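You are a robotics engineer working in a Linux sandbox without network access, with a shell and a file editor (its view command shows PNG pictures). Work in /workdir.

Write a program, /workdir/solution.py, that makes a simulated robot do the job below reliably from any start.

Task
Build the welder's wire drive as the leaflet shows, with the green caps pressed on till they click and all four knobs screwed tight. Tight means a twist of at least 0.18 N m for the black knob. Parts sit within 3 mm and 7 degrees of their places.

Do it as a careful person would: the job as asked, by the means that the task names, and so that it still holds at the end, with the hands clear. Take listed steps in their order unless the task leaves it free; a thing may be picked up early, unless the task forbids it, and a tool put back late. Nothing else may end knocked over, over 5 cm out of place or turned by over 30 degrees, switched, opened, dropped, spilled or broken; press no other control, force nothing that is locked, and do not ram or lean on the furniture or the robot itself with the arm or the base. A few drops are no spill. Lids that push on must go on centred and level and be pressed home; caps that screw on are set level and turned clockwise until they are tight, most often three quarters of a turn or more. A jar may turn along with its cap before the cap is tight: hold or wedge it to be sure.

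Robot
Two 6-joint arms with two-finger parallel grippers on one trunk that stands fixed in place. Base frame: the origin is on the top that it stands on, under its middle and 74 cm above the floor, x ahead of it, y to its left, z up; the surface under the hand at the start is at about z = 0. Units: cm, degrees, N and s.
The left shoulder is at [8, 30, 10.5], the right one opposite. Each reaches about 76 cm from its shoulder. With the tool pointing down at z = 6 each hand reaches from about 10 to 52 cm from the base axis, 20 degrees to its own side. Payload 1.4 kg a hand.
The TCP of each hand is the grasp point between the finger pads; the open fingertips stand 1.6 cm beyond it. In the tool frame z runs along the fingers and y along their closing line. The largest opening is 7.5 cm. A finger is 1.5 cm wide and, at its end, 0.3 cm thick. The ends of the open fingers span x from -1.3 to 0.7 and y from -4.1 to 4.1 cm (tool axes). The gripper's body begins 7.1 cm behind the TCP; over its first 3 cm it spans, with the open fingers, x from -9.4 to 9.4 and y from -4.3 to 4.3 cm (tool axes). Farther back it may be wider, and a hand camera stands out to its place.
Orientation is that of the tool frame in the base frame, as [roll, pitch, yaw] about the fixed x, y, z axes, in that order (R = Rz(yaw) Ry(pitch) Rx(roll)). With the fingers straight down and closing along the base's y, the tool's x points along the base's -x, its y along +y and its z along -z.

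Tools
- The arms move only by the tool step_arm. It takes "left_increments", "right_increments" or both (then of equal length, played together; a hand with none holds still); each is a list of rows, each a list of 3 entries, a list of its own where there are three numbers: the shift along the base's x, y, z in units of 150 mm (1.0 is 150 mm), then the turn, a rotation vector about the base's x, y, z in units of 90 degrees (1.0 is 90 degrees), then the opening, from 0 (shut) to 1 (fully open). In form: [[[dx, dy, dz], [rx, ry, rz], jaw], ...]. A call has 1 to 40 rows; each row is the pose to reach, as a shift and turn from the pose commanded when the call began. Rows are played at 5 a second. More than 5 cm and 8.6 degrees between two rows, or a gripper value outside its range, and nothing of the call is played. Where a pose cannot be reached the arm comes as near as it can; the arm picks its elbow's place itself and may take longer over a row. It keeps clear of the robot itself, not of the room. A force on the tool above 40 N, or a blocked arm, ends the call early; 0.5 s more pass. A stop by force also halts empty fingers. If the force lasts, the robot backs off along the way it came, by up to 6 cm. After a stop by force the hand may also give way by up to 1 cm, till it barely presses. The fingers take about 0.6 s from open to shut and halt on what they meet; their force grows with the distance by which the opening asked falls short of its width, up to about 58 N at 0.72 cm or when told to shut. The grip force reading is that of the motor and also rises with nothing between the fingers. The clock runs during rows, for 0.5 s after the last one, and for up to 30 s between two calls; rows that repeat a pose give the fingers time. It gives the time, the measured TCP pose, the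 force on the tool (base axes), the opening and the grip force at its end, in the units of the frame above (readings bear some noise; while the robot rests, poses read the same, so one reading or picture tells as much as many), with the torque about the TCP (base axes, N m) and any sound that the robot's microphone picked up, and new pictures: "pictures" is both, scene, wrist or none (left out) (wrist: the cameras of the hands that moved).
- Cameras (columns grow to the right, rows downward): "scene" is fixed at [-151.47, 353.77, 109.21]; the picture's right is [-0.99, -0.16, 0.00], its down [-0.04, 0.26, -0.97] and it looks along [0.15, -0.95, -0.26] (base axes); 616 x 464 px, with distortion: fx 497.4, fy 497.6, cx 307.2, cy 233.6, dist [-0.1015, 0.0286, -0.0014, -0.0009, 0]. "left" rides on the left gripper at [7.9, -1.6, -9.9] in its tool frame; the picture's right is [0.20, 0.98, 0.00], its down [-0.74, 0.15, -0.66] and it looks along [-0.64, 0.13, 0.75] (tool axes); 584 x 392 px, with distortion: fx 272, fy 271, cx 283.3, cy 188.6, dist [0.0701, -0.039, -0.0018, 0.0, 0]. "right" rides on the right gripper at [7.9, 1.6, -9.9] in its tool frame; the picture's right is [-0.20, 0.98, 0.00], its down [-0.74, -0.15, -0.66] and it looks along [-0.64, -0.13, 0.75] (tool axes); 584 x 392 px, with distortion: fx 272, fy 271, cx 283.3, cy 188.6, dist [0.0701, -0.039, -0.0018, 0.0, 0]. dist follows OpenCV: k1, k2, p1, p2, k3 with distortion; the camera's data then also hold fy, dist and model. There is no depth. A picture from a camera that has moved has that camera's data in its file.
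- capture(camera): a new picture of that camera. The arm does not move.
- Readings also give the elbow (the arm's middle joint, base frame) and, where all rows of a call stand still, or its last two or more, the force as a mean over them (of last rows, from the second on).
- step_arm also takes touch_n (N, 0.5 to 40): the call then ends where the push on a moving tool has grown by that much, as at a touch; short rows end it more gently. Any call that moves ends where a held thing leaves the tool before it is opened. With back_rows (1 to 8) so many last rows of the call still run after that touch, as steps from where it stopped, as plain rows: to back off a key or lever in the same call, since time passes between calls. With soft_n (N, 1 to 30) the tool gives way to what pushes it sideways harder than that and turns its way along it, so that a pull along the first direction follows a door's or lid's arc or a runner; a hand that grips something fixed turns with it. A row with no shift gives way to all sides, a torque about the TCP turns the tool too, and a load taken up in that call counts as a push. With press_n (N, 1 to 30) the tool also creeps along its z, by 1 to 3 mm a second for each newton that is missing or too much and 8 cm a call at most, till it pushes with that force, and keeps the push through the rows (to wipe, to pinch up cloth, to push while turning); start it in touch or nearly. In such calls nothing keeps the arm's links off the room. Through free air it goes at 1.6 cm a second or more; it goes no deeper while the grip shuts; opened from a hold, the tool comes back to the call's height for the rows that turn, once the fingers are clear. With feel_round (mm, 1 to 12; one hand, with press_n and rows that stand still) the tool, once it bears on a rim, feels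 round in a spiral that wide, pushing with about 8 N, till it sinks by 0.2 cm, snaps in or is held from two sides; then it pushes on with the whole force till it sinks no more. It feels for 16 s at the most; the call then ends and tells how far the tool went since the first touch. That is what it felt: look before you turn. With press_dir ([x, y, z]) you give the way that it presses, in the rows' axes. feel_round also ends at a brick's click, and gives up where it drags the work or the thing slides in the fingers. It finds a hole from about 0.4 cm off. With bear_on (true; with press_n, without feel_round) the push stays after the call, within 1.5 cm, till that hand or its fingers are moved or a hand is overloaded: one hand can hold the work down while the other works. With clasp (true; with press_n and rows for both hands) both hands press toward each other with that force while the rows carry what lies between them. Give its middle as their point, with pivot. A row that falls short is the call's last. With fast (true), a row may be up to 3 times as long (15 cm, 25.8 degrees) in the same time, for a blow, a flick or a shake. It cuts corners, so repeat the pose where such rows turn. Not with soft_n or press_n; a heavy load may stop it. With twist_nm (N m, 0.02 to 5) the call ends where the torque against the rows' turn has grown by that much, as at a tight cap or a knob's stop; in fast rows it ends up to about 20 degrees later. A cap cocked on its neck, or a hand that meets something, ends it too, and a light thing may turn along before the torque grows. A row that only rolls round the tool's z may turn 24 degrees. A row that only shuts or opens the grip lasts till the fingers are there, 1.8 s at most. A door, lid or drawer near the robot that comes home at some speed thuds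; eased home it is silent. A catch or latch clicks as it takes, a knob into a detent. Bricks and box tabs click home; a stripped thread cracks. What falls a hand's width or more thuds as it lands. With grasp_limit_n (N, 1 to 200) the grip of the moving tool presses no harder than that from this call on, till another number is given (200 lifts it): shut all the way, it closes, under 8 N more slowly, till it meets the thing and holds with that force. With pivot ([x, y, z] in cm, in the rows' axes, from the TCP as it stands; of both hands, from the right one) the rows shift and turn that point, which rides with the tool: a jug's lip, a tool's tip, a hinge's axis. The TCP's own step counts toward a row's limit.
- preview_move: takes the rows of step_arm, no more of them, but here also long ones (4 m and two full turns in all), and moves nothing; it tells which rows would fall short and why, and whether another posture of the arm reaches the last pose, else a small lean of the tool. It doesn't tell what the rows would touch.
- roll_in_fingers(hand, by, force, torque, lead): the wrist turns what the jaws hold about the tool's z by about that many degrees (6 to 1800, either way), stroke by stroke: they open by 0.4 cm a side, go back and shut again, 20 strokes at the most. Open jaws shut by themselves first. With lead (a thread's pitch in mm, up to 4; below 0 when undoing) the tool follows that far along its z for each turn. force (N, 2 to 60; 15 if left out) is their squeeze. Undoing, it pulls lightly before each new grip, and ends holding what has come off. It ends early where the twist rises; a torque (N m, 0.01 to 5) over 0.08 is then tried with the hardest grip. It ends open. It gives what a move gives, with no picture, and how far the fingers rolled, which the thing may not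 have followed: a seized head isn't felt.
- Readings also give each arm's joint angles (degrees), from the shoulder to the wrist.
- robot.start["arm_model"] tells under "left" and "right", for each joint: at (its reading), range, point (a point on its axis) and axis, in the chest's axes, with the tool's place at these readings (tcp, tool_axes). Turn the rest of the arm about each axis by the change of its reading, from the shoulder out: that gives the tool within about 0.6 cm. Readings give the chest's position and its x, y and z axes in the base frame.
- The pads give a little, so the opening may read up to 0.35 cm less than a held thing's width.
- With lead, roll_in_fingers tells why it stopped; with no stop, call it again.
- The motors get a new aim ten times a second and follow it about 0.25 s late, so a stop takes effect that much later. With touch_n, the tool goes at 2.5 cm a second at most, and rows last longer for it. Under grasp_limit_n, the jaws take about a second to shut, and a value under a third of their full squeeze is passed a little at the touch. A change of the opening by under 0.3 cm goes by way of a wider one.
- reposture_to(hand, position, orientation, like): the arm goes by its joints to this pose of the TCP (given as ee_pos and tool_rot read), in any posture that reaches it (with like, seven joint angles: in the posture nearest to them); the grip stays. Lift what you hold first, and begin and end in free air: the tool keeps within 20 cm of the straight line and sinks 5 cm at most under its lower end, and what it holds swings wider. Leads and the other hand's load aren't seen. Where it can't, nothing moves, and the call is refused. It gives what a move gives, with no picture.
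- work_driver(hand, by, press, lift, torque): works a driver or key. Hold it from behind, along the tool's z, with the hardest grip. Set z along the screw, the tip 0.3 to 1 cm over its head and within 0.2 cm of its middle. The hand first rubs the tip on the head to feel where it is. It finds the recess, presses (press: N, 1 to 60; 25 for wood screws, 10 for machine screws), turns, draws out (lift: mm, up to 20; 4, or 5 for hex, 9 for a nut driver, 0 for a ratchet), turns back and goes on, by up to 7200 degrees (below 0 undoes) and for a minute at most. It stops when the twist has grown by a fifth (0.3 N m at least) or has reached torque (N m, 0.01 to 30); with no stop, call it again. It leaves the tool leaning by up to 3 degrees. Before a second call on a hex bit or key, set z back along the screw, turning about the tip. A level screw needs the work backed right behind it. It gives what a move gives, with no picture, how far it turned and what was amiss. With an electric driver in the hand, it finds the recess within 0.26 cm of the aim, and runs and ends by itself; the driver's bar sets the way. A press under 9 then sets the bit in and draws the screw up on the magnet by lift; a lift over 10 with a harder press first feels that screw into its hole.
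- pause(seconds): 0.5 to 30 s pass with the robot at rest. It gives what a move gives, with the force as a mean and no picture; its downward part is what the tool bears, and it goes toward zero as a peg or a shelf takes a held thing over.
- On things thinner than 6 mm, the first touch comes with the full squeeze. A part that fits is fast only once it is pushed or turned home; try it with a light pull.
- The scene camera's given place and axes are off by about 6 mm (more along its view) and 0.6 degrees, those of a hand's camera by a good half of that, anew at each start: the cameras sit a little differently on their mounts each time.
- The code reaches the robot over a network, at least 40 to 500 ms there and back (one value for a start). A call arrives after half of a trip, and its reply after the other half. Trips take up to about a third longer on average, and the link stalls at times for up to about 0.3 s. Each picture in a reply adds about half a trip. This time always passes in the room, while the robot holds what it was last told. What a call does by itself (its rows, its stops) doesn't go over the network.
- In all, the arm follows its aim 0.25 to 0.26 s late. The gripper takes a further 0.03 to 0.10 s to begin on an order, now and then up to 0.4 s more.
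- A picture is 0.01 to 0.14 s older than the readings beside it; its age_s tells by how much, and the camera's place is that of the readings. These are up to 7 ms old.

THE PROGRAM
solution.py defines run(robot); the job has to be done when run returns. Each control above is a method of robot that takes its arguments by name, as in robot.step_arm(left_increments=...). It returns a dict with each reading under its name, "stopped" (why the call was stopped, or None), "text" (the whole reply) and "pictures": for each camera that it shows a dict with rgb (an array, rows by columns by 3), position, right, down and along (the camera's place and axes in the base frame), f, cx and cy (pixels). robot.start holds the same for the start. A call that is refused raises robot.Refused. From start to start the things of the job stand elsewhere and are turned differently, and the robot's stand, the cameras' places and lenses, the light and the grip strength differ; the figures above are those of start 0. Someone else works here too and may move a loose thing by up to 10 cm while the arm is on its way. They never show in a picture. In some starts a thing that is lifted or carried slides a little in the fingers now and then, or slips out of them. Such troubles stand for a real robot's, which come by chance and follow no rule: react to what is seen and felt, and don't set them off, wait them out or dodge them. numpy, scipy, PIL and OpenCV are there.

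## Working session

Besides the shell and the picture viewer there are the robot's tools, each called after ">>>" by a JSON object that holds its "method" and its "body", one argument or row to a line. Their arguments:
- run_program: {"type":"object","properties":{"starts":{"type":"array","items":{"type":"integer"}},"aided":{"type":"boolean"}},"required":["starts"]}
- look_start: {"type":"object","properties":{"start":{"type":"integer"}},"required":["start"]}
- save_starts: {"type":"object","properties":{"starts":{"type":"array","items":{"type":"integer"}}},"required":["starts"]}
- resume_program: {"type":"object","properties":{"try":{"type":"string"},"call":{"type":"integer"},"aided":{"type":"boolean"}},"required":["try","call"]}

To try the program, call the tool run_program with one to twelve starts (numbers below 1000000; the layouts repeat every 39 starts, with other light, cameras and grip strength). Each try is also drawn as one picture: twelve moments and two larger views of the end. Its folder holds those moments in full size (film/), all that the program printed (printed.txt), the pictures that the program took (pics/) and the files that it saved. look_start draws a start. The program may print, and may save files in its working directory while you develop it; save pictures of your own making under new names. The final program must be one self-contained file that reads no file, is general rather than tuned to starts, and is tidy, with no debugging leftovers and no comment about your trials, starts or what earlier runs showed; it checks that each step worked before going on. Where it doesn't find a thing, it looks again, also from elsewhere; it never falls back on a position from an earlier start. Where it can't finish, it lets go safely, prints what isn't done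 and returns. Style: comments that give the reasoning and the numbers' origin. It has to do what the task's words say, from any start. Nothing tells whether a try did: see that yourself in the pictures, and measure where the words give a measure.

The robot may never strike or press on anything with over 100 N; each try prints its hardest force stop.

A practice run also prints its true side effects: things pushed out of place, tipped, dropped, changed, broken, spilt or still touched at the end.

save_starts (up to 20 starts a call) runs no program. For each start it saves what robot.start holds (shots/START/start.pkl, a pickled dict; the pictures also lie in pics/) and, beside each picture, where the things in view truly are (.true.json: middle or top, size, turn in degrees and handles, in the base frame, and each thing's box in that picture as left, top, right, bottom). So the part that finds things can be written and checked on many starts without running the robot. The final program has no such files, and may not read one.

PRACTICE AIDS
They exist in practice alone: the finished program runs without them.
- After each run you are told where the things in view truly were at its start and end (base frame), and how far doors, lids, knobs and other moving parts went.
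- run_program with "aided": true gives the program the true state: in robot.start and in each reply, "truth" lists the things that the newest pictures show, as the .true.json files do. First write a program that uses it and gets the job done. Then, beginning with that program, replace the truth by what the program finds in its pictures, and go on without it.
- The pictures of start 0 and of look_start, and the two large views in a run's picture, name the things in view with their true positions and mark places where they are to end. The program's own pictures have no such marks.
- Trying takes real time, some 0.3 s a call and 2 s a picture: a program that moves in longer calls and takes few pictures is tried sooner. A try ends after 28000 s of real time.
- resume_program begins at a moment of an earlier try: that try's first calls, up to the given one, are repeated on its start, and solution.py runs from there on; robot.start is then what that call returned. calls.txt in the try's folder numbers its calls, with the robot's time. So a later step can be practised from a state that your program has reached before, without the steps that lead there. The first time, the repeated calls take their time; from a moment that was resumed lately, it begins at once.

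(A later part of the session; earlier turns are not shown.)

```bash
cd /workdir && cat src/a_geom.py src/b_shape.py src/c_models.py
```

```text
import contextlib
import copy
import functools
import itertools
import re

import cv2
import numpy as np
from scipy import ndimage
from scipy.optimize import least_squares
from scipy.spatial import ConvexHull
from scipy.spatial.distance import cdist
from scipy.spatial.transform import Rotation

# ----------------------------------------------------------------------------
# Rigid motions. Lengths are in cm, angles in degrees, poses are 4 x 4 arrays or stacks of them.
# ----------------------------------------------------------------------------
X, Y, Z = np.eye(3)
DOWN = np.diag([-1.0, 1.0, -1.0])  # fingers down, the camera on the robot's side


def unit(v):
    v = np.asarray(v, float)
    return v / np.maximum(np.linalg.norm(v, axis=-1, keepdims=True), 1e-12)


def norm(v):
    return float(np.linalg.norm(v))


def rot(axis, degrees=1.0):
    return cv2.Rodrigues(np.radians(degrees) * np.asarray(axis, float))[0]


def rotvec(R):
    return Rotation.from_matrix(R[..., :3, :3]).as_rotvec(degrees=True)


def pose(R=None, p=(0, 0, 0)):
    T = np.eye(4)
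    if R is not None:
        T[:3, :3] = R
    T[:3, 3] = p
    return T


inv = np.linalg.inv


def apply(T, points):
    points = np.asarray(points, float)
    return points @ np.swapaxes(T[..., :3, :3], -1, -2) + (T[..., :3, 3] if points.ndim == 1 else T[..., None, :3, 3])


def shifted(T, d):
    T = T.copy()
    T[..., :3, 3] += d
    return T


def turned(T, R, about):
    """T after the rotation R about the point `about`, both in T's parent frame."""
    return pose(R @ T[:3, :3], about + R @ (T[:3, 3] - about))


def angle(a, b):
    return float(np.degrees(np.arccos(np.clip(unit(a) @ unit(b), -1, 1))))


def swing(a, b):
    """The least rotation that takes direction a to direction b."""
    axis = np.cross(a, b)
    if norm(axis) < 1e-9:
        axis = np.cross(a, X if abs(unit(a)[0]) < 0.9 else Y)
    return rot(unit(axis), angle(a, b))


def gap(A, B):
    """Distance and angle between two poses."""
    return norm(A[:3, 3] - B[:3, 3]), norm(rotvec(A[:3, :3] @ B[:3, :3].T))


def blend(A, B, s):
    turn = rotvec(B[:3, :3] @ A[:3, :3].T)
    return pose(rot(turn, s) @ A[:3, :3], A[:3, 3] + s * (B[:3, 3] - A[:3, 3]))


def heading(v):
    return np.degrees(np.arctan2(v[..., 1], v[..., 0]))


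def wrap(a, period=360.0):
    return (a + period / 2) % period - period / 2


def grid(*axes):
    return np.stack(np.meshgrid(*axes, indexing="ij"), -1).astype(float)


class Kinematics:
    """One arm: a turntable, three parallel pitch joints, a side swing and a roll."""

    USED = [0, 1, 3, 4, 5, 6]  # the third of the seven listed joints is a dummy

    def __init__(self, model, chest):
        self.at = np.array(model["at"])[self.USED]
        self.range = np.array(model["range"])[self.USED]
        self.points = apply(chest, np.array(model["point"])[self.USED])
        self.axes = unit(np.array(model["axis"])[self.USED] @ chest[:3, :3].T)
        self.tool = chest @ pose(Rotation.from_matrix(np.array(model["tool_axes"]).T).as_matrix(), model["tcp"])
        self.twists = np.zeros((6, 4, 4))
        self.twists[:, :3, :3] = np.cross(np.eye(3), self.axes[:, None])
        self.twists[:, :3, 3] = np.cross(self.points, self.axes)
        self.base = self.points[0] * [1, 1, 0]
        self.out = np.cross(self.axes[1], Z)
        # The swing and roll axes cross in the wrist point. The fingers stand beside the roll axis.
        wrist = self.points[5] + self.axes[5] * ((self.points[4] - self.points[5]) @ self.axes[5])
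        self.wrist = apply(inv(self.tool), wrist)
        # The links as complex numbers in the arm's upright plane.
        flat = [complex((p - self.base) @ self.out, p[2]) for p in (*self.points[1:4], wrist)]
        self.shoulder, self.links = flat[0], np.diff(flat)
        z = self.tool[:3, 2]
        self.slope, self.hinge = (np.arctan2(v[2], v @ self.out) for v in (z, self.axes[4]))
        self.side = np.degrees(np.arcsin(z @ self.axes[1]))
        self.senses = np.sign([self.axes[0, 2], -1, -1, -1, np.cross(self.axes[4], z) @ self.axes[1], self.axes[5] @ z])

    def frames(self, q):
        """The motion of each link from the model's posture to the joint angles q."""
        change = np.radians(np.moveaxis(q - self.at, -1, 0))[..., None, None]
        steps = (np.eye(4) + np.sin(a) * twist + (1 - np.cos(a)) * (twist @ twist) for a, twist in zip(change, self.twists))
        return list(itertools.accumulate(steps, np.matmul))

    def forward(self, q):
        return self.frames(q)[-1] @ self.tool

    def inverse(self, T):
        """Joint angles for the tool pose T, limits unchecked. Too far a pose gets an elbow out of range."""
        z = T[..., :3, 2]
        wrist = apply(T, self.wrist) - self.base
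        out = unit(wrist * [1, 1, 0])
        pitch = np.arctan2(z[..., 2], np.sum(z * out, -1)) - self.slope
        upper, fore, last = self.links
        aim = np.sum(wrist * out, -1) + 1j * wrist[..., 2] - last * np.exp(1j * pitch) - self.shoulder
        bend = (abs(upper) ** 2 + abs(aim) ** 2 - abs(fore) ** 2) / (2 * abs(upper) * abs(aim))
        elbow = abs(upper) * np.exp(1j * (np.angle(aim) + np.arccos(np.clip(bend, -1, 1))))
        lifts = np.degrees([0 * pitch, np.angle(elbow / upper), np.angle((aim - elbow) / fore), pitch])
        side = np.degrees(np.arcsin(np.clip(np.cross(out, z)[..., 2], -1, 1)))
        hinge = out * np.cos(self.hinge + pitch)[..., None] + Z * np.sin(self.hinge + pitch)[..., None]
        roll = heading(self.axes[4] @ self.tool[:3, :3]) - heading(np.sum(hinge[..., None] * T[..., :3, :3], -2))
        changes = np.stack([heading(out) - heading(self.out), *np.diff(lifts, axis=0), side - self.side, roll], -1)
        q = self.at + wrap(changes) * self.senses
        q[..., 2] = np.where(abs(bend) > 0.995, 270, q[..., 2])
        return q

    def margin(self, q):
        """Degrees left to the nearest joint limit."""
        return np.minimum(q - self.range[:, 0], self.range[:, 1] - q).min(-1)


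# ----------------------------------------------------------------------------
# Shapes: unions of convex solids. One model serves for seeing and for keeping clear.
# ----------------------------------------------------------------------------
def box(xs, ys, zs):
    return np.array(list(itertools.product(xs, ys, zs)), float)


def circle(radius, z, count=24):
    """A closed level outline round the z axis; the radius may vary from corner to corner."""
    turn = np.linspace(0, 2 * np.pi, count + 1)
    radius = np.resize(radius, count + 1)
    return np.stack([radius * np.cos(turn), radius * np.sin(turn), np.full(count + 1, z)], 1)


def lathed(profile, at=(0, 0, 0), axis=Z):
    """The corners of a round solid, from (radius, height) pairs."""
    count = 24 if max(radius for radius, _ in profile) > 0.6 else 14
    rings = np.vstack([circle(radius, z, count)[:-1] for radius, z in profile])
    return apply(pose(swing(Z, axis), at), rings)


def rod(radius, start, end, at=(0, 0, 0), axis=Z):
    return lathed([(radius, start), (radius, end)], at, axis)


class Shape:
    """Convex solids, and lines drawn on their faces, with points sampled along all edges."""

    def __init__(self, solids, lines=(), step=0.2):
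        self.solids = solids
        edges, planes = [], []
        for corners in solids:
            hull = ConvexHull(corners)
            normals = hull.equations[:, :3]
            planes.append(np.unique(hull.equations.round(4), axis=0))
            for face, opposite in np.argwhere(hull.neighbors > np.arange(len(normals))[:, None]):
                one, other = normals[face], normals[hull.neighbors[face, opposite]]
                if one @ other < 0.9999:
                    edges.append((*corners[np.delete(hull.simplices[face], opposite)], one, other))
        edges += [(a, b, normal, normal) for line, normal in lines for a, b in zip(line, line[1:])]
        self.planes = np.vstack(planes)
        self.firsts = np.cumsum([0] + [len(p) for p in planes[:-1]])
        start, end, one, other = np.array(edges).transpose(1, 0, 2)
        length = np.linalg.norm(end - start, axis=1)
        counts = np.maximum(np.round(length / step), 1).astype(int)
        edge = np.repeat(np.arange(len(edges)), counts)
        along = np.concatenate([(np.arange(n) + 0.5) / n for n in counts])
        points = start[edge] + along[:, None] * (end - start)[edge]
        # An edge does not show where it is buried, or where another solid carries a face on flush.
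        out, across = unit(one + other)[edge], unit(one - other)[edge]
        buried, covered, left, right = (self.distance(points + 0.02 * way) < -0.005
                                        for way in (0, out, across, -across))
        shown = ~buried & (covered | ~(left | right))
        self.points, edge = points[shown], edge[shown]
        self.strokes = ((end - start) / counts[:, None])[edge]
        self.sides = np.stack([one[edge], other[edge]])
        # The facets of a round solid meet at under 30 degrees and show only in its outline.
        bend = np.sum(one * other, axis=1)[edge]
        self.sharp = (bend < 0.86) | (bend > 0.9999)
        self.corners = np.vstack(solids)
        self.middle = (self.corners.min(0) + self.corners.max(0)) / 2
        self.radius = np.linalg.norm(self.corners - self.middle, axis=1).max()

    def distance(self, points):
        """How far outside the points are at least; below 0 inside."""
        heights = points @ self.planes[:, :3].T + self.planes[:, 3]
        return np.maximum.reduceat(heights, self.firsts, axis=1).min(1)

    def hides(self, points, eye, grown=-0.03):
        """Whether the line from each point to the eye passes through the shape."""
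        way = unit(points - eye)
        near = np.linalg.norm(np.cross(way, self.middle - eye), axis=1) < self.radius + 2 * abs(grown)
        start = points[near] @ self.planes[:, :3].T + self.planes[:, 3] - grown
        drop = start - (self.planes @ [*eye, 1] - grown) + 1e-12
        cut = start / drop
        enters = np.maximum.reduceat(np.where(drop > 0, cut, 0), self.firsts, axis=1)
        leaves = np.minimum.reduceat(np.where(drop < 0, cut, 1), self.firsts, axis=1)
        near[near] = (np.maximum(enters, 0) < np.minimum(leaves, 1)).any(1)
        return near

    def edges_from(self, eye):
        """The sample points that show as edges from there, with their strokes."""
        facing = np.sum(self.sides * (eye - self.points), axis=2) > 0
        chosen = np.flatnonzero((facing[0] != facing[1]) | (self.sharp & facing[0]))
        chosen = chosen[~self.hides(self.points[chosen], eye)]
        return self.points[chosen], self.strokes[chosen]


# ----------------------------------------------------------------------------
# The gripper, measured from its outline in the hand cameras. The left one mirrors the right.
# ----------------------------------------------------------------------------
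BLADE = np.vstack([box((-0.43, 0.63), (0, 0.26), [1.4]), box((-1.53, 0.62), (0, 0.48), [0.24]),
                   box((-2.46, 0.6), (0, 0.71), [-1.15])])
HEEL = np.vstack([BLADE[-4:], (-6.34, 0.35, -4.74), (-4.6, 2.2, -5.5), (-5.1, 1, -6.5)])
FINGERS = {
    1: [BLADE, np.vstack([HEEL, (0.61, 2.51, -5.5), (0.62, 0.43, -6.23), box((-5.1, 0.62), [2.49], [-6.23])]),
        box((-8, -2.8), (0, 2.5), (-7.8, -6.8))],
    -1: [BLADE, np.vstack([HEEL, (0.58, 2.33, -5), (0.36, 0.43, -6.93), box((-5.1, 0.36), [2.52], [-6.93])]),
         box((-1.79, 0.64), (-3.53, 1), (-7.3, -6.46))]}
RAIL = box((-8, 0.23), (-3.61, 3.61), (-9.7, -7.22))
TIP = 1.55  # the fingers touch things a little beyond their outline
COARSE = 19


@functools.lru_cache(maxsize=None)
def gripper(width, mirror):
    """The fingers at an opening, with their rail. Black on black, they show only in outline."""
    solids = [(solid + width / 2 * Y) * [1, side, 1] for side in FINGERS for solid in FINGERS[side]]
    shape = Shape([solid * [1, mirror, 1] for solid in solids + [RAIL]], step=0.3)
    shape.sharp[:] = False
    return shape


@functools.lru_cache(maxsize=None)
def hand_balls(width, mirror=0):
    """The whole hand as balls (x, y, z, radius): fine ones on the blades, then COARSE ones behind. Found by touching the table."""
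    finger = []
    for z in TIP - 0.14, 1.0, 0.55, 0, -0.7, -1.6, -2.8, -4.2, -5.8:
        radius = np.interp(z, (-5.5, -1.15, 1.4), (1.25, 0.36, 0.15))
        back = np.interp(z, (-4.74, -1.15, TIP), (-6.34, -2.46, -0.75))
        finger += [(x, width / 2 + radius, z, radius) for x in np.linspace(back + 1.4 * radius, 0.65 - radius, 4)]
    heels = [(-8.6, side * (width / 2 + 1), -6.15, 1.25) for side in (1, -1)]
    rail = [(x, y, -8.3, 1.6) for x in (-7.9, -5.6, -3.2, -0.9) for y in (-2.9, 0, 2.9)]
    motor = [(-4.4, 0, z, 3.1) for z in (-12, -16)]
    camera = [(8.2, 1.7 * mirror, -10.5, 1.7), (5, mirror, -12, 1.6), (1.5, 0, -12.5, 1.6)]
    return np.vstack([finger, np.array(finger) * [1, -1, 1, 1], heels, rail, motor, camera])


# ----------------------------------------------------------------------------
# The drive's body, measured in pictures. Its frame: the middle of the plate's top, x to the back.
# ----------------------------------------------------------------------------
PLATE_HEIGHT = 6.2
DRIVE_POST, PIVOT_POST, PINION_POST = np.array([(-2.44, 3.6, 0), (3.96, 8.21, 0), (-4.96, 0, 0)])
TENSIONER_FRAME, OUTER_FRAME, MIDDLE_FRAME = np.array([(4.68, 3.6, 0), (-0.54, 8, 0), (-0.54, 0, 0)])
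ARM_HEADING = -123.0
SHOULDER, POST_TOP, PINION_POST_TOP = 2.55, 3.64, 2.21
THREAD_START, THREAD_END = 3.08, 2.36  # a knob slips down to the first height and is tight at the second


def ledge(half_length, inner, height):
    """A bar along x at y = inner, whose top slopes inward as a lead-in."""
    return np.vstack([box((-half_length, half_length), [inner], (0, height - 0.16)),
                      box((-half_length, half_length), [inner + 0.27], (0, height))])


def frame(at, half_x, half_y, height):
    bars = [ledge(half_x, half_y - 0.27, height), ledge(half_y, half_x - 0.27, height)]
    return [apply(pose(rot(Z, 90 * n), at), bars[n % 2]) for n in range(4)]


def body_solids():
    side = frame(OUTER_FRAME, 0.95, 1.35, 0.72) + frame(TENSIONER_FRAME, 1.67, 1.16, 0.46)
    for post in DRIVE_POST, PIVOT_POST:
        side += [rod(0.485, 0, SHOULDER, post), rod(0.37, SHOULDER, POST_TOP, post)]
    for turn in 0, 180:
        stop = pose(rot(Z, ARM_HEADING), PIVOT_POST) @ pose(rot(Z, turn), 2.2 * X)
        side.append(apply(stop, ledge(0.4, 0.9, 0.52)))
    middle = [box((-7.96, 7.94), (-10.45, 10.45), (-0.81, -0.1)), rod(0.485, 0, PINION_POST_TOP, PINION_POST)]
    return middle + frame(MIDDLE_FRAME, 0.95, 1.05, 0.72) + side + [solid * [1, -1, 1] for solid in side]


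BODY = Shape(body_solids(), step=0.4)
HOUSING = Shape([box((-6.4, 6.4), (-7.8, 7.8), (-PLATE_HEIGHT, -0.8)), rod(2.22, 6, 11.3, -3.47 * Z, X)], step=2)
BULK = Shape(BODY.solids[:1] + HOUSING.solids, step=2)


# ----------------------------------------------------------------------------
# The parts, measured likewise. Each stands upright on the origin, as it will sit on the body.
# ----------------------------------------------------------------------------
def bore(radius, top):
    return [(circle(radius, top), Z), (circle(radius, 0), -Z)]


def toothed(count, radius):
    root = radius - 0.31
    tooth = np.vstack([box([root - 0.04], (-0.18, 0.18), (0, 1.2)), box([radius], (-0.1, 0.1), (0, 1.2))])
    return [rod(root, 0, 1.2)] + [tooth @ rot(Z, 360 * n / count) for n in range(count)]


def nose(start, end, axis):
    return lathed([(0.28, start), (0.28, end - 0.4), (0.1, end)], 1.82 * Z, axis)


LOBES = (1.41, 1.32, 1.28, 1.32)  # a knob's radius, six times round
SHAPES = {
    "gear": Shape(toothed(24, 2.54), bore(0.55, 1.2)),
    "pinion": Shape(toothed(20, 2.13) + [rod(1.09, 1.2, 2.37)], bore(0.56, 2.37)),
    "arm": Shape([rod(1.09, 0, 2.39), np.vstack([box([0.5], (-0.8, 0.8), (0, 1.15)), rod(0.8, 0, 1.15, 5.5 * X)]),
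                  lathed([(0.4, 1.15), (0.4, 3.18), (0.31, 3.3)], 5.5 * X)], bore(0.57, 2.39)),
    "tensioner": Shape([box((-1.29, 1.29), (-0.78, 0.78), (0, 1.9)), rod(0.22, -2.54, -1.29, 0.72 * Z, X),
                        rod(0.48, 1.29, 2.4, 1.29 * Z, X), rod(0.74, 2.4, 3.12, 1.29 * Z, X)]),
    "yellow": Shape([box((-0.98, 0.98), (-0.59, 0.59), (0.03, 2.68)), rod(0.3, -1.58, -0.98, 1.82 * Z, X), nose(0.98, 2.42, X)]),
    "orange": Shape([box((-0.67, 0.67), (-0.59, 0.59), (0, 2.69)), nose(0.67, 1.48, X), nose(0.67, 1.48, -X)]),
    "steel": Shape([rod(1.84, 0.06, 0.48), rod(1.55, 0.1, 1.1), rod(1.84, 0.77, 1.18)], bore(0.56, 1.18)),
    "roller": Shape([rod(1.5, 0.05, 1.17)], bore(0.46, 1.17)),
    "cap": Shape([lathed([(0.8, 0.03), (0.8, 1.19), (0.4, 1.3)])], bore(0.4, 0)[1:]),
    "knob": Shape([rod(0.87, 0, 0.5), np.vstack([circle(radius, z)[:-1] for radius, z in (
        (1.21, 0.5), (LOBES, 0.68), (LOBES, 1.55), (1.21, 1.8))])], bore(0.41, 1.8) + bore(0.56, 1.8))}
SHAPES["knob"].sharp &= abs(SHAPES["knob"].sides[..., 2]).max(0) > 0.99  # black lobes show only in outline

ROUND = ("gear", "pinion", "steel", "roller", "cap", "knob")
# The sides that can face up when a part lies loose; the first is as it is built in.
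UPS = {"gear": [Z], "steel": [Z], "roller": [Z], "pinion": [Z, -Z], "cap": [Z, Y, -Z], "knob": [Z, Y, -Z],
       "orange": [Z, Y, -Z], "yellow": [Z, Y, -Y, -Z], "tensioner": [Z, Y, -Y, -Z], "arm": [Z, Y, -Y, -Z]}
# Where fingers may pinch: (point between them, closing line, width, that point's x on the pad and depth from the tip, cost).
# The heights keep the tips off the floor and above the frames. Pinches along x serve to right a lying part.
PINCHES = {
    **{kind: [(z * Z, Y, width, (0, 0.35), cost) for z, cost in ((0.65, 0), (0.9, 0.4))]
       for kind, width in (("gear", 4.9), ("steel", 3.7), ("roller", 3.0))},
    "pinion": [(0.65 * Z, Y, 4.1, (0, 0.35), 0.1), (1.9 * Z, Y, 2.2, (0, 0.4), 0)],
    "cap": [(0.8 * Z, Y, 1.6, (0, 0.45), 0), (0.9 * Z, Y, 1.6, (0, 0.35), 0.4), (0.5 * Z, Y, 1.6, (0, 0.3), 0.8)],
    "knob": [(1.1 * Z, Y, 2.8, (0, 0.6), 0), (1.1 * Z, Y, 2.8, (0, 0.35), 0.3)],
    "arm": [(1.9 * Z, rot(Z, turn) @ Y, 2.2, (0, 0.45), 0.3) for turn in (-60, -30, 30, 60, 90)] + [(1.5 * Z, Y, 2.2, (0, 0.7), 0)],
    **{kind: [(z * Z, Y, width, (0, 0.6), 0), (end, X, length, (-0.35, 0.42), 1.5), (end, X, length, (0.3, 0.28), 2.5)]
       for kind, z, width, end, length in (("tensioner", 1.5, 1.6, (0.33, 0, 0.85), 5.7), ("yellow", 1.9, 1.2, (0.48, 0, 1.86), 4.0),
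                                           ("orange", 1.9, 1.2, (0, 0, 1.86), 3.0))}}


@functools.lru_cache(maxsize=None)
def rests(kind):
    """The part's poses at rest on the plane z = 0: on that face of its hull which brings its mass lowest."""
    shape = SHAPES[kind]
    mass = np.average([(s.min(0) + s.max(0)) / 2 for s in shape.solids], 0, [ConvexHull(s).volume for s in shape.solids])
    faces, poses = ConvexHull(shape.corners).equations, []
    for up in UPS[kind]:
        face = max(faces[faces[:, :3] @ up < -0.97], key=lambda face: face @ [*mass, 1])
        R = swing(up if kind in ROUND else -face[:3], Z)
        poses.append(pose(R, -R @ shape.middle * [1, 1, 0] - (shape.corners @ R[2]).min() * Z))
    return np.array(poses)


def spins(step, span=360):
    return np.array([pose(rot(Z, turn)) for turn in np.arange(0, span, step)])


def likenesses(kind):
    """The turns about its upright axis that leave a part as it was."""
    return spins(15 if kind in ROUND else 180 if kind == "orange" else 360)


def nearest(kind, goal, T):
    """Of all poses in which such a part is at the goal, that nearest to T."""
    if kind in ROUND:
        return pose(swing(T[:3, 2], goal[:3, 2]) @ T[:3, :3], goal[:3, 3])
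    return min(goal @ likenesses(kind), key=lambda like: gap(like, T)[1])
```

```bash
cd /workdir && cat src/d_view.py src/e_arm.py
```

```text
# ----------------------------------------------------------------------------
# Pictures, and fitting a shape's edges to them.
# ----------------------------------------------------------------------------
def moved(T, change, about):
    """T after a small move: a turn (last three numbers) about a point, then a shift."""
    return shifted(turned(T, rot(change[3:]), about), change[:3])


def spread_of(shift, turn, arm=(0, 0, 0)):
    """Columns of one-sigma moves: shifts, and turns about a point that lies `arm` behind the thing."""
    spread = np.eye(6)
    spread[:3, 3:] = np.radians(np.cross(np.eye(3), arm).T)
    return spread * np.r_[np.broadcast_to(shift, 3), np.broadcast_to(turn, 3)]


# Colours as log(red / green) and log(blue / green), measured in pictures. Shade hardly changes these ratios.
COLOURS = np.array([(-0.2, -0.1), (0.25, -0.42), (-0.03, 0.03), (-0.79, -0.52), (-0.34, 0.55), (1.1, -0.15),
                    (0.15, -1.0), (0.56, -0.73), (0.17, -0.73)], np.float32)
MAT, WOOD, GREY, GREEN, BLUE, RED, YELLOW, ORANGE, BRASS, HIDDEN = range(10)


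def disc(radius):
    return cv2.getStructuringElement(cv2.MORPH_ELLIPSE, (2 * int(radius) + 1,) * 2)


def grown(mask, radius):
    return cv2.dilate(mask.astype(np.uint8), disc(radius)) > 0


def opened(mask, radius):
    """The mask without all that is thinner than a disc."""
    return grown(~grown(~mask, radius), radius)


def painted(size, polygons):
    """A mask of that width and height with the hulls of these sets of pixels filled."""
    mask = np.zeros(tuple(size)[::-1], np.uint8)
    for pixels in polygons:
        cv2.fillConvexPoly(mask, cv2.convexHull(np.round(pixels * 16).astype(np.int32)), 1, shift=4)
    return mask > 0


def patches(mask):
    """The number of each cell's connected patch, and that patch's area."""
    _, numbers, stats, _ = cv2.connectedComponentsWithStats(mask.astype(np.uint8), connectivity=4)
    return numbers, stats[numbers, cv2.CC_STAT_AREA] * mask


class Match:
    """A fitted pose, its information matrix, and how much of the edge length was found."""

    def __init__(self, T, information=None, support=0.0, length=0.0):
        self.T, self.information, self.support, self.length = T, information, support, length


class View:
    """A picture with the pose of its camera."""

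    def __init__(self, picture, camera):
        self.camera = camera
        self.focal = np.array([picture["f"], picture["fy"]])
        self.centre = np.array([picture["cx"], picture["cy"]])
        self.lens = picture["dist"]
        self.rgb = cv2.GaussianBlur(np.asarray(picture["rgb"], np.float32), (0, 0), 0.6)
        self.size = np.array(self.rgb.shape[1::-1])
        self.slopes = [cv2.Scharr(self.rgb, -1, *order, scale=1 / 32) for order in ((1, 0), (0, 1))]
        self.grain = float(np.median(np.linalg.norm(self.slopes[0][::4, ::4], axis=2)))

    @property
    def eye(self):
        return self.camera[:3, 3]

    def seen_from(self, camera):
        view = copy.copy(self)
        view.camera = camera
        return view

    def ratios(self):
        logs = np.log(self.rgb + 4)  # the offset keeps the grain of black things from looking like colour
        return logs[..., ::2] - logs[..., 1:2]

    def colours(self, hidden):
        """The nearest colour of each pixel, or HIDDEN where that mask is set."""
        nearest = np.argmax(self.ratios @ COLOURS.T - np.sum(COLOURS ** 2, 1) / 2, 2)
        return np.where(hidden, HIDDEN, nearest).astype(np.uint8)

    def silhouette(self, shape, T):
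        return painted(self.size, [self.project(apply(T, solid)) for solid in shape.solids])

    def sample(self, image, points, outside):
        pixels = np.round(self.project(points)).astype(int)
        inside = np.clip(pixels, 0, self.size - 1)
        return np.where((inside == pixels).all(-1), image[inside[..., 1], inside[..., 0]], outside)

    def scale(self, point):
        """Pixels to a cm at that point."""
        return self.focal[0] / max((point - self.eye) @ self.camera[:3, 2], 1.0)

    def across(self, one, other):
        """How far apart two points are across the line of sight, which a picture tells to a millimetre."""
        return norm(np.cross(one - other, unit(other - self.eye)))

    def at_height(self, pixel, z):
        ray = self.rays(pixel)
        return self.eye + ray * (z - self.eye[2]) / min(ray[2], -0.01)

    def distort(self, flat):
        k1, k2, p1, p2, k3 = self.lens
        x, y = flat[..., 0], flat[..., 1]
        r2 = np.minimum(x * x + y * y, 2.0)  # beyond the picture's corners the series folds back
        scale = 1 + r2 * (k1 + r2 * (k2 + r2 * k3))
        return np.stack([x * scale + 2 * p1 * x * y + p2 * (r2 + 2 * x * x),
                         y * scale + 2 * p2 * x * y + p1 * (r2 + 2 * y * y)], -1)

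    def project(self, points):
        local = (points - self.eye) @ self.camera[:3, :3]
        flat = np.clip(local[..., :2] / np.maximum(local[..., 2:], 1e-3), -5, 5)
        return self.distort(flat) * self.focal + self.centre

    def rays(self, pixels):
        flat = seen = (np.asarray(pixels, float) - self.centre) / self.focal
        for _ in range(4):
            flat = flat + seen - self.distort(flat)
        return unit(np.concatenate([flat, np.ones_like(flat[..., :1])], -1)) @ self.camera[:3, :3].T

    def shows(self, points, blockers=(), border=3):
        """Which points lie in the picture and behind none of the (shape, pose, margin) blockers."""
        pixels = self.project(points)
        shown = ((pixels > border) & (pixels < self.size - 1 - border)).all(1)
        for shape, T, margin in blockers:
            back = inv(T)
            shown[shown] = ~shape.hides(apply(back, points[shown]), apply(back, self.eye), margin)
        return shown

    def outline(self, shape, T, blockers):
        """The visible edge samples: their points, pixels, normals and lengths in pixels."""
        points, strokes = shape.edges_from(apply(inv(T), self.eye))
        points, strokes = apply(T, points), strokes @ T[:3, :3].T
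        shown = self.shows(points, blockers)
        pixels = self.project(points[shown])
        along = self.project(points[shown] + strokes[shown]) - pixels
        return points[shown], pixels, unit(along)[:, ::-1] * [1, -1], np.linalg.norm(along, axis=1)

    def crossings(self, pixels, normals, reach):
        """Offsets and strengths (0 to 1) of the clearest edges that cross each search line."""
        offsets = np.arange(-reach - 0.5, reach + 0.6, 0.5)
        grid = (pixels[:, None] + normals[:, None] * offsets[:, None]).astype(np.float32)
        dx, dy = (cv2.remap(slope, grid, None, cv2.INTER_CUBIC) for slope in self.slopes)
        nx, ny = normals.T.astype(np.float32)[:, :, None, None]
        across = np.linalg.norm(dx * nx + dy * ny, axis=2)
        along = np.linalg.norm(dx * ny - dy * nx, axis=2)[:, 1:-1]
        before, here, after = across[:, :-2], across[:, 1:-1], across[:, 2:]
        # An edge counts by how far it stands out of the grain and of the shading at that brightness.
        bright = cv2.remap(self.rgb, grid, None, cv2.INTER_LINEAR).mean(2)[:, 1:-1]
        clear = np.maximum(here - along - self.grain, 0) * ((here > before) & (here >= after))
        strength = clear / (clear + 1.5 + self.grain + 0.05 * bright)
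        exact = offsets[1:-1] + 0.25 * (after - before) / np.maximum(2 * here - before - after, 1e-6)
        best = np.argsort(-strength, axis=1)[:, :min(2 + int(reach / 3), 7)]
        return np.take_along_axis(exact, best, 1), np.take_along_axis(strength, best, 1)

    def fit(self, shape, T, spread, blockers=()):
        """Lay a shape's edges on the picture's, from the guess T with the doubts `spread`.

        The first round searches the whole range of doubt from many random starts; later rounds
        only polish. Each sample is drawn softly to the edges near it, so gaps and clutter do no harm.
        """
        about = apply(T, shape.middle)
        count = spread.shape[1]
        state = np.zeros(count)
        for first in (True, False, False):
            change = spread @ state
            points, pixels, normals, lengths = self.outline(shape, moved(T, change, about), blockers)
            if len(points) < 8:
                return Match(T)
            push = np.stack([np.sum((self.project(points + 0.01 * axis) - pixels) * normals, 1) * 100
                             for axis in (X, Y, Z)], 1)
            effect = np.hstack([push, np.radians(np.cross(points - about - change[:3], push))])
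            lever = effect @ spread
            reach = np.clip(2.5 * np.median(np.linalg.norm(lever, axis=1)) + 2, 3, 30) if first else 3
            offsets, strengths = self.crossings(pixels, normals, reach)
            weights = lengths / 5  # errors along an edge are alike over about five pixels

            def pull(steps, blur):
                misses = (offsets - (steps @ lever.T)[..., None]).astype(np.float32)
                return strengths * np.exp(-np.minimum(0.5 * (misses / np.float32(blur)) ** 2, 30))

            def merit(steps, blur):
                return np.log(0.15 + pull(steps, blur).max(2)) @ weights - 0.5 * np.sum((state + steps) ** 2, 1)

            steps, blur = np.zeros((1, count)), max(reach / 7, 1.0)
            if reach > 3:
                steps = np.vstack([steps, np.random.default_rng(0).normal(size=(int(30 * reach), count))])
                steps = steps[np.argsort(-merit(steps, blur))[:int(reach)]]
            for blur in np.geomspace(blur, 0.7, 9 if first else 4):
                shares = pull(steps, blur)
                shares *= (weights / (0.15 + shares.sum(2)))[..., None] / blur ** 2
                stiffness = (lever.T * shares.sum(2)[:, None]) @ lever + np.eye(count)
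                force = np.sum(shares * offsets, 2) @ lever - state
                steps = np.linalg.solve(stiffness, force[..., None])[..., 0]
            best = np.argmax(merit(steps, 0.8))
            state = state + steps[best]
        found = pull(steps[best][None], 1.0)[0].max(1)
        return Match(moved(T, spread @ state, about), (effect.T * shares[best].sum(1)) @ effect,
                     float(found @ lengths / lengths.sum()), float(lengths.sum()))


# ----------------------------------------------------------------------------
# An arm. Poses are given as they truly are; the calibration turns them into motor readings.
# ----------------------------------------------------------------------------
ELBOW, HAND = 6, 14  # where these begin in an arm's list of balls


class Trouble(Exception):
    """A step did not work; the caller looks again and tries anew."""


class Calibration:
    """How the true arm differs from its readings, learnt from pictures of the drive's body."""

    # One sigma of: six joint offsets, four sags in degrees per N m, the hand's shift and turn, and the stand's.
    # The stand is loose sideways because the first sight of the body, errors and all, fixes the map's frame.
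    SPREAD = np.r_[[2.5] * 6, 0.1, 0.1, 0.6, 0.6, [0.15] * 3, [0.4] * 3, 2.5, 2.5, 0.25, 0.7, 0.7, 4]

    def __init__(self, model):
        self.model = model
        self.sightings = []
        self.adopt(np.zeros(len(self.SPREAD)))

    def adopt(self, state):
        self.state, errors = state, state * self.SPREAD
        self.offsets, self.sag = errors[:6], np.pad(errors[6:10], 1)
        self.hand = moved(np.eye(4), errors[10:16], np.zeros(3))
        self.stand = moved(np.eye(4), errors[16:], self.model.base)

    def load(self, q):
        """Roughly the torque of the arm's weight on each joint in N m: four masses of 0.7 to 1.4 kg."""
        model, frames = self.model, self.model.frames(q)
        masses = ((1, 1.4, model.points[1:3].mean(0)), (2, 1.0, model.points[2:4].mean(0)),
                  (3, 0.85, model.points[4]), (5, 0.7, apply(model.tool, (-4, 0, -10))))
        torques = []
        for joint, frame in enumerate(frames):
            pivot = apply(frame, model.points[joint])
            lever = sum(mass * (apply(frames[link], at) - pivot) for link, mass, at in masses if link >= joint)
            torques.append(0.0981 * np.sum(np.cross(Z, lever) * (frame[..., :3, :3] @ model.axes[joint]), -1))
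        return np.stack(torques, -1)

    def forward(self, q):
        return self.stand @ self.model.forward(q + self.offsets + self.sag * self.load(q)) @ self.hand

    def inverse(self, T, rough=False):
        q = self.model.inverse(inv(self.stand) @ T @ inv(self.hand)) - self.offsets
        return q if rough else q - self.sag * self.load(q)

    def learn(self, q, T, about, information):
        """Add that the tool was truly at T, as judged from a thing at `about`, and fit all sightings anew."""
        play = spread_of(0.06, 0.15, about - T[:3, 3])  # the joints' play, which no model can take up
        doubt = inv(information + 1e-6 * np.eye(6)) + play @ play.T
        self.sightings.append((q, T, about, inv(np.linalg.cholesky(doubt))))
        joints, poses, points, weights = map(np.array, zip(*self.sightings))

        def misfit(state):
            self.adopt(state)
            errors = self.forward(joints) @ inv(poses)
            misses = np.hstack([apply(errors, points[:, None])[:, 0] - points, rotvec(errors)])
            return np.r_[(weights @ misses[..., None]).ravel(), state]

        self.adopt(least_squares(misfit, self.state, method="lm", ftol=1e-3).x)


class Arm:
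    def __init__(self, link, name):
        self.link, self.name = link, name
        self.mirror = 1 if name == "right" else -1
        start = link.reply
        chest = pose(np.array(start["chest axes"]).T, start["chest position"])
        self.model = Kinematics(start["arm_model"][name], chest)
        self.calibration = Calibration(self.model)
        self.aim, self.opening = self.joints, self.width
        self.held = self.hold = None  # a part in the fingers, and the tool's pose in that part's frame
        picture = start["pictures"][name]
        axes = Rotation.from_matrix(np.array([picture[key] for key in ("right", "down", "along")]).T).as_matrix()
        self.mount = inv(self.read_pose) @ pose(axes, picture["position"])
        self.mounts = []
        self.view = self.find_mount(picture)

    def reading(self, key):
        return self.link.reply[f"{self.name}_{key}"]

    @property
    def read_pose(self):
        return pose(Rotation.from_euler("xyz", self.reading("tool_rot"), degrees=True).as_matrix(), self.reading("ee_pos"))

    @property
    def joints(self):
        return self.model.inverse(self.read_pose)

    @property
    def tool(self):
        return self.calibration.forward(self.joints)

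    @property
    def width(self):
        return self.reading("width")

    @property
    def base(self):
        return apply(self.calibration.stand, self.model.base)

    def fingers(self, view, margin=0.08):
        """The gripper as it blocks this view."""
        return gripper(round(self.width, 1), self.mirror), view.camera @ inv(self.mount), margin

    def blockers(self, view):
        return [self.fingers(view)] + ([(self.held.shape, self.held.T, 0.1)] if self.held else [])

    def find_mount(self, picture):
        """Find where the camera truly sits on the hand from the fingers' outline in its picture."""
        view, shape = View(picture, self.mount), gripper(round(self.width, 2), self.mirror)
        match = view.fit(shape, np.eye(4), spread_of(0.3, 0.2, shape.middle - view.eye))
        self.mounts.append((match.support, inv(match.T) @ self.mount))
        self.mount = max(self.mounts, key=lambda found: found[0])[1]
        return view.seen_from(self.tool @ self.mount)

    def picture(self):
        return self.link.robot.capture(camera=self.name)["pictures"][self.name]

    def look(self):
        self.view = View(self.picture(), self.tool @ self.mount)
        return self.view

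    def balls(self, q, width, as_read=False):
        """The centres and radii of balls that make up the arm: one for its foot, five for the upper arm, then the rest."""
        frames = self.model.frames(q if as_read else q + self.calibration.offsets)
        stand, tool = (np.eye(4), self.model.forward(q)) if as_read else (self.calibration.stand, self.calibration.forward(q))
        joints = np.stack([apply(stand @ frames[n], self.model.points[n]) for n in range(5)], -2)
        along, hand = np.r_[0, np.arange(1, 3, 0.2), 3, 3.5, 4], hand_balls(width, self.mirror)
        links = np.maximum(1 - abs(along[:, None] - np.arange(5)), 0) @ joints
        radii = np.interp(along, (0, 1, 1.2, 2.8, 3), (5.3, 4.8, 3.4, 3.2, 4.0))
        return np.concatenate([links, apply(tool, hand[:, :3])], -2), np.r_[radii, hand[:, 3]]

    def bulk(self, q, width):
        """The balls that have to keep off the room. The links bulge to 5.5 cm at their motors."""
        points, radii = self.balls(q, width)
        radii[:HAND] = 5.5
        return points[..., ELBOW:, :], radii[ELBOW:]

    def play(self, postures, opening=None, **options):
        """Play postures as rows, and tell whether all were played. Rows count from the last command, the `aim`."""
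        self.opening = self.opening if opening is None else opening
        jaw = float(np.clip(self.opening / 7.5, 0, 1))
        for first in range(0, len(postures), 40):
            batch, start = np.array(postures[first:first + 40]), self.model.forward(self.aim)
            rows = [[((T[:3, 3] - start[:3, 3]) / 15).tolist(), (rotvec(T[:3, :3] @ start[:3, :3].T) / 90).tolist(), jaw]
                    for T in self.model.forward(batch)]
            reply = self.link.call("step_arm", **{f"{self.name}_increments": rows}, **options)
            if reply["stopped"] or "out of reach" in reply["text"]:
                self.aim = self.joints
                return False
            self.aim = batch[-1]
        return True

    def follow(self, corners, opening=None):
        """Go through these postures on straight lines in joint space, within the limits of a row."""
        postures, start = [], self.aim
        for end in corners:
            poses = self.model.forward(np.linspace(start, end, 9))
            count = int(8 * max(max(np.divide(gap(A, B), (4.0, 7.5))) for A, B in zip(poses, poses[1:]))) + 1
            postures += list(np.linspace(start, end, count + 1)[1:])
            start = end
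        whole = self.play(postures + postures[-1:] * max(5 - len(postures), 1), opening)
        # No reading gives the command, but in free air a joint comes to rest within 1.3 degrees of it.
        self.aim = np.clip(self.aim, self.joints - 1.3, self.joints + 1.3)
        return whole

    def slide(self, T, step=1.0, rest=0, **options):
        """Go to T on a straight line, so many cm a row, and stay there for `rest` rows."""
        start = self.calibration.forward(self.aim)
        count = int(max(np.divide(gap(start, T), (step, 6.0)))) + 1
        poses = np.array([blend(start, T, min(n / count, 1)) for n in range(1, count + rest + 1)])
        return self.play(self.calibration.inverse(poses), **options)

    def shift(self, by, step=0.4, **options):
        """Move the command by so much, into whatever may be in the way."""
        return self.slide(shifted(self.calibration.forward(self.aim), by), step, **options)

    def rub(self):
        """Rub with about 3 N on what the tool bears on, along a growing seven-pointed star. Tells whether it sank in."""
        start, middle, swing = self.tool, -0.65 * Z, 0.6
        for n in range(16):
            way, radius = rot(Z, 1080 / 7 * n) @ X, 0.17 + 0.015 * n
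            self.slide(shifted(start, middle + swing * way), 0.25)
            went = self.tool[:3, 3] - start[:3, 3]
            log('    rub', f'{swing:.2f} {went @ way:.2f}', went, rotvec(self.tool @ inv(start)), self.reading('wrist_force'))
            if went[2] < -0.25:
                return True
            # Friction shortens the strokes and the soft wrist slants them, so the command learns to make up for both.
            swing = np.clip(swing + 0.5 * (radius - went @ way), 0.4, 1.3)
            middle = np.clip(middle - 0.25 * went * [1, 1, 0], -0.65, 0.65)
        return False

    def reach(self, T, tolerance=0.1):
        """Go to T, and work off what friction leaves of the way. More than 1.5 cm in all is not friction."""
        whole, added = self.slide(T, rest=1), 0
        for _ in range(4):
            short = gap(self.tool, T)[0]
            added += short
            if not whole or short < tolerance or added > 1.5:
                break
            whole = self.play([self.aim + self.calibration.inverse(T) - self.joints] * 2)
        return whole

    def raised(self, q, height):
        """The posture with the tool lifted from the shoulder, which no limit of the wrist can hinder."""
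        return q - np.degrees(height / norm(self.model.forward(q)[:2, 3] - self.model.base[:2])) * np.eye(6)[1]

    def grip(self, opening, **options):
        return self.play([self.aim], opening, **options)


class Link:
    """The robot, its newest readings, and how many caps it has heard click on and not pop off again."""

    def __init__(self, robot):
        self.robot, self.reply, self.clicks = robot, robot.start, 0

    def call(self, control, **arguments):
        try:
            self.reply = getattr(self.robot, control)(**arguments)
        except self.robot.Refused as refusal:
            raise Trouble(f"{control} was refused: {refusal}") from refusal
        heard = " ".join(re.findall("heard:.*", self.reply["text"]))
        self.clicks += len(re.findall("snap|click", heard)) - heard.count("pop")
        return self.reply
```

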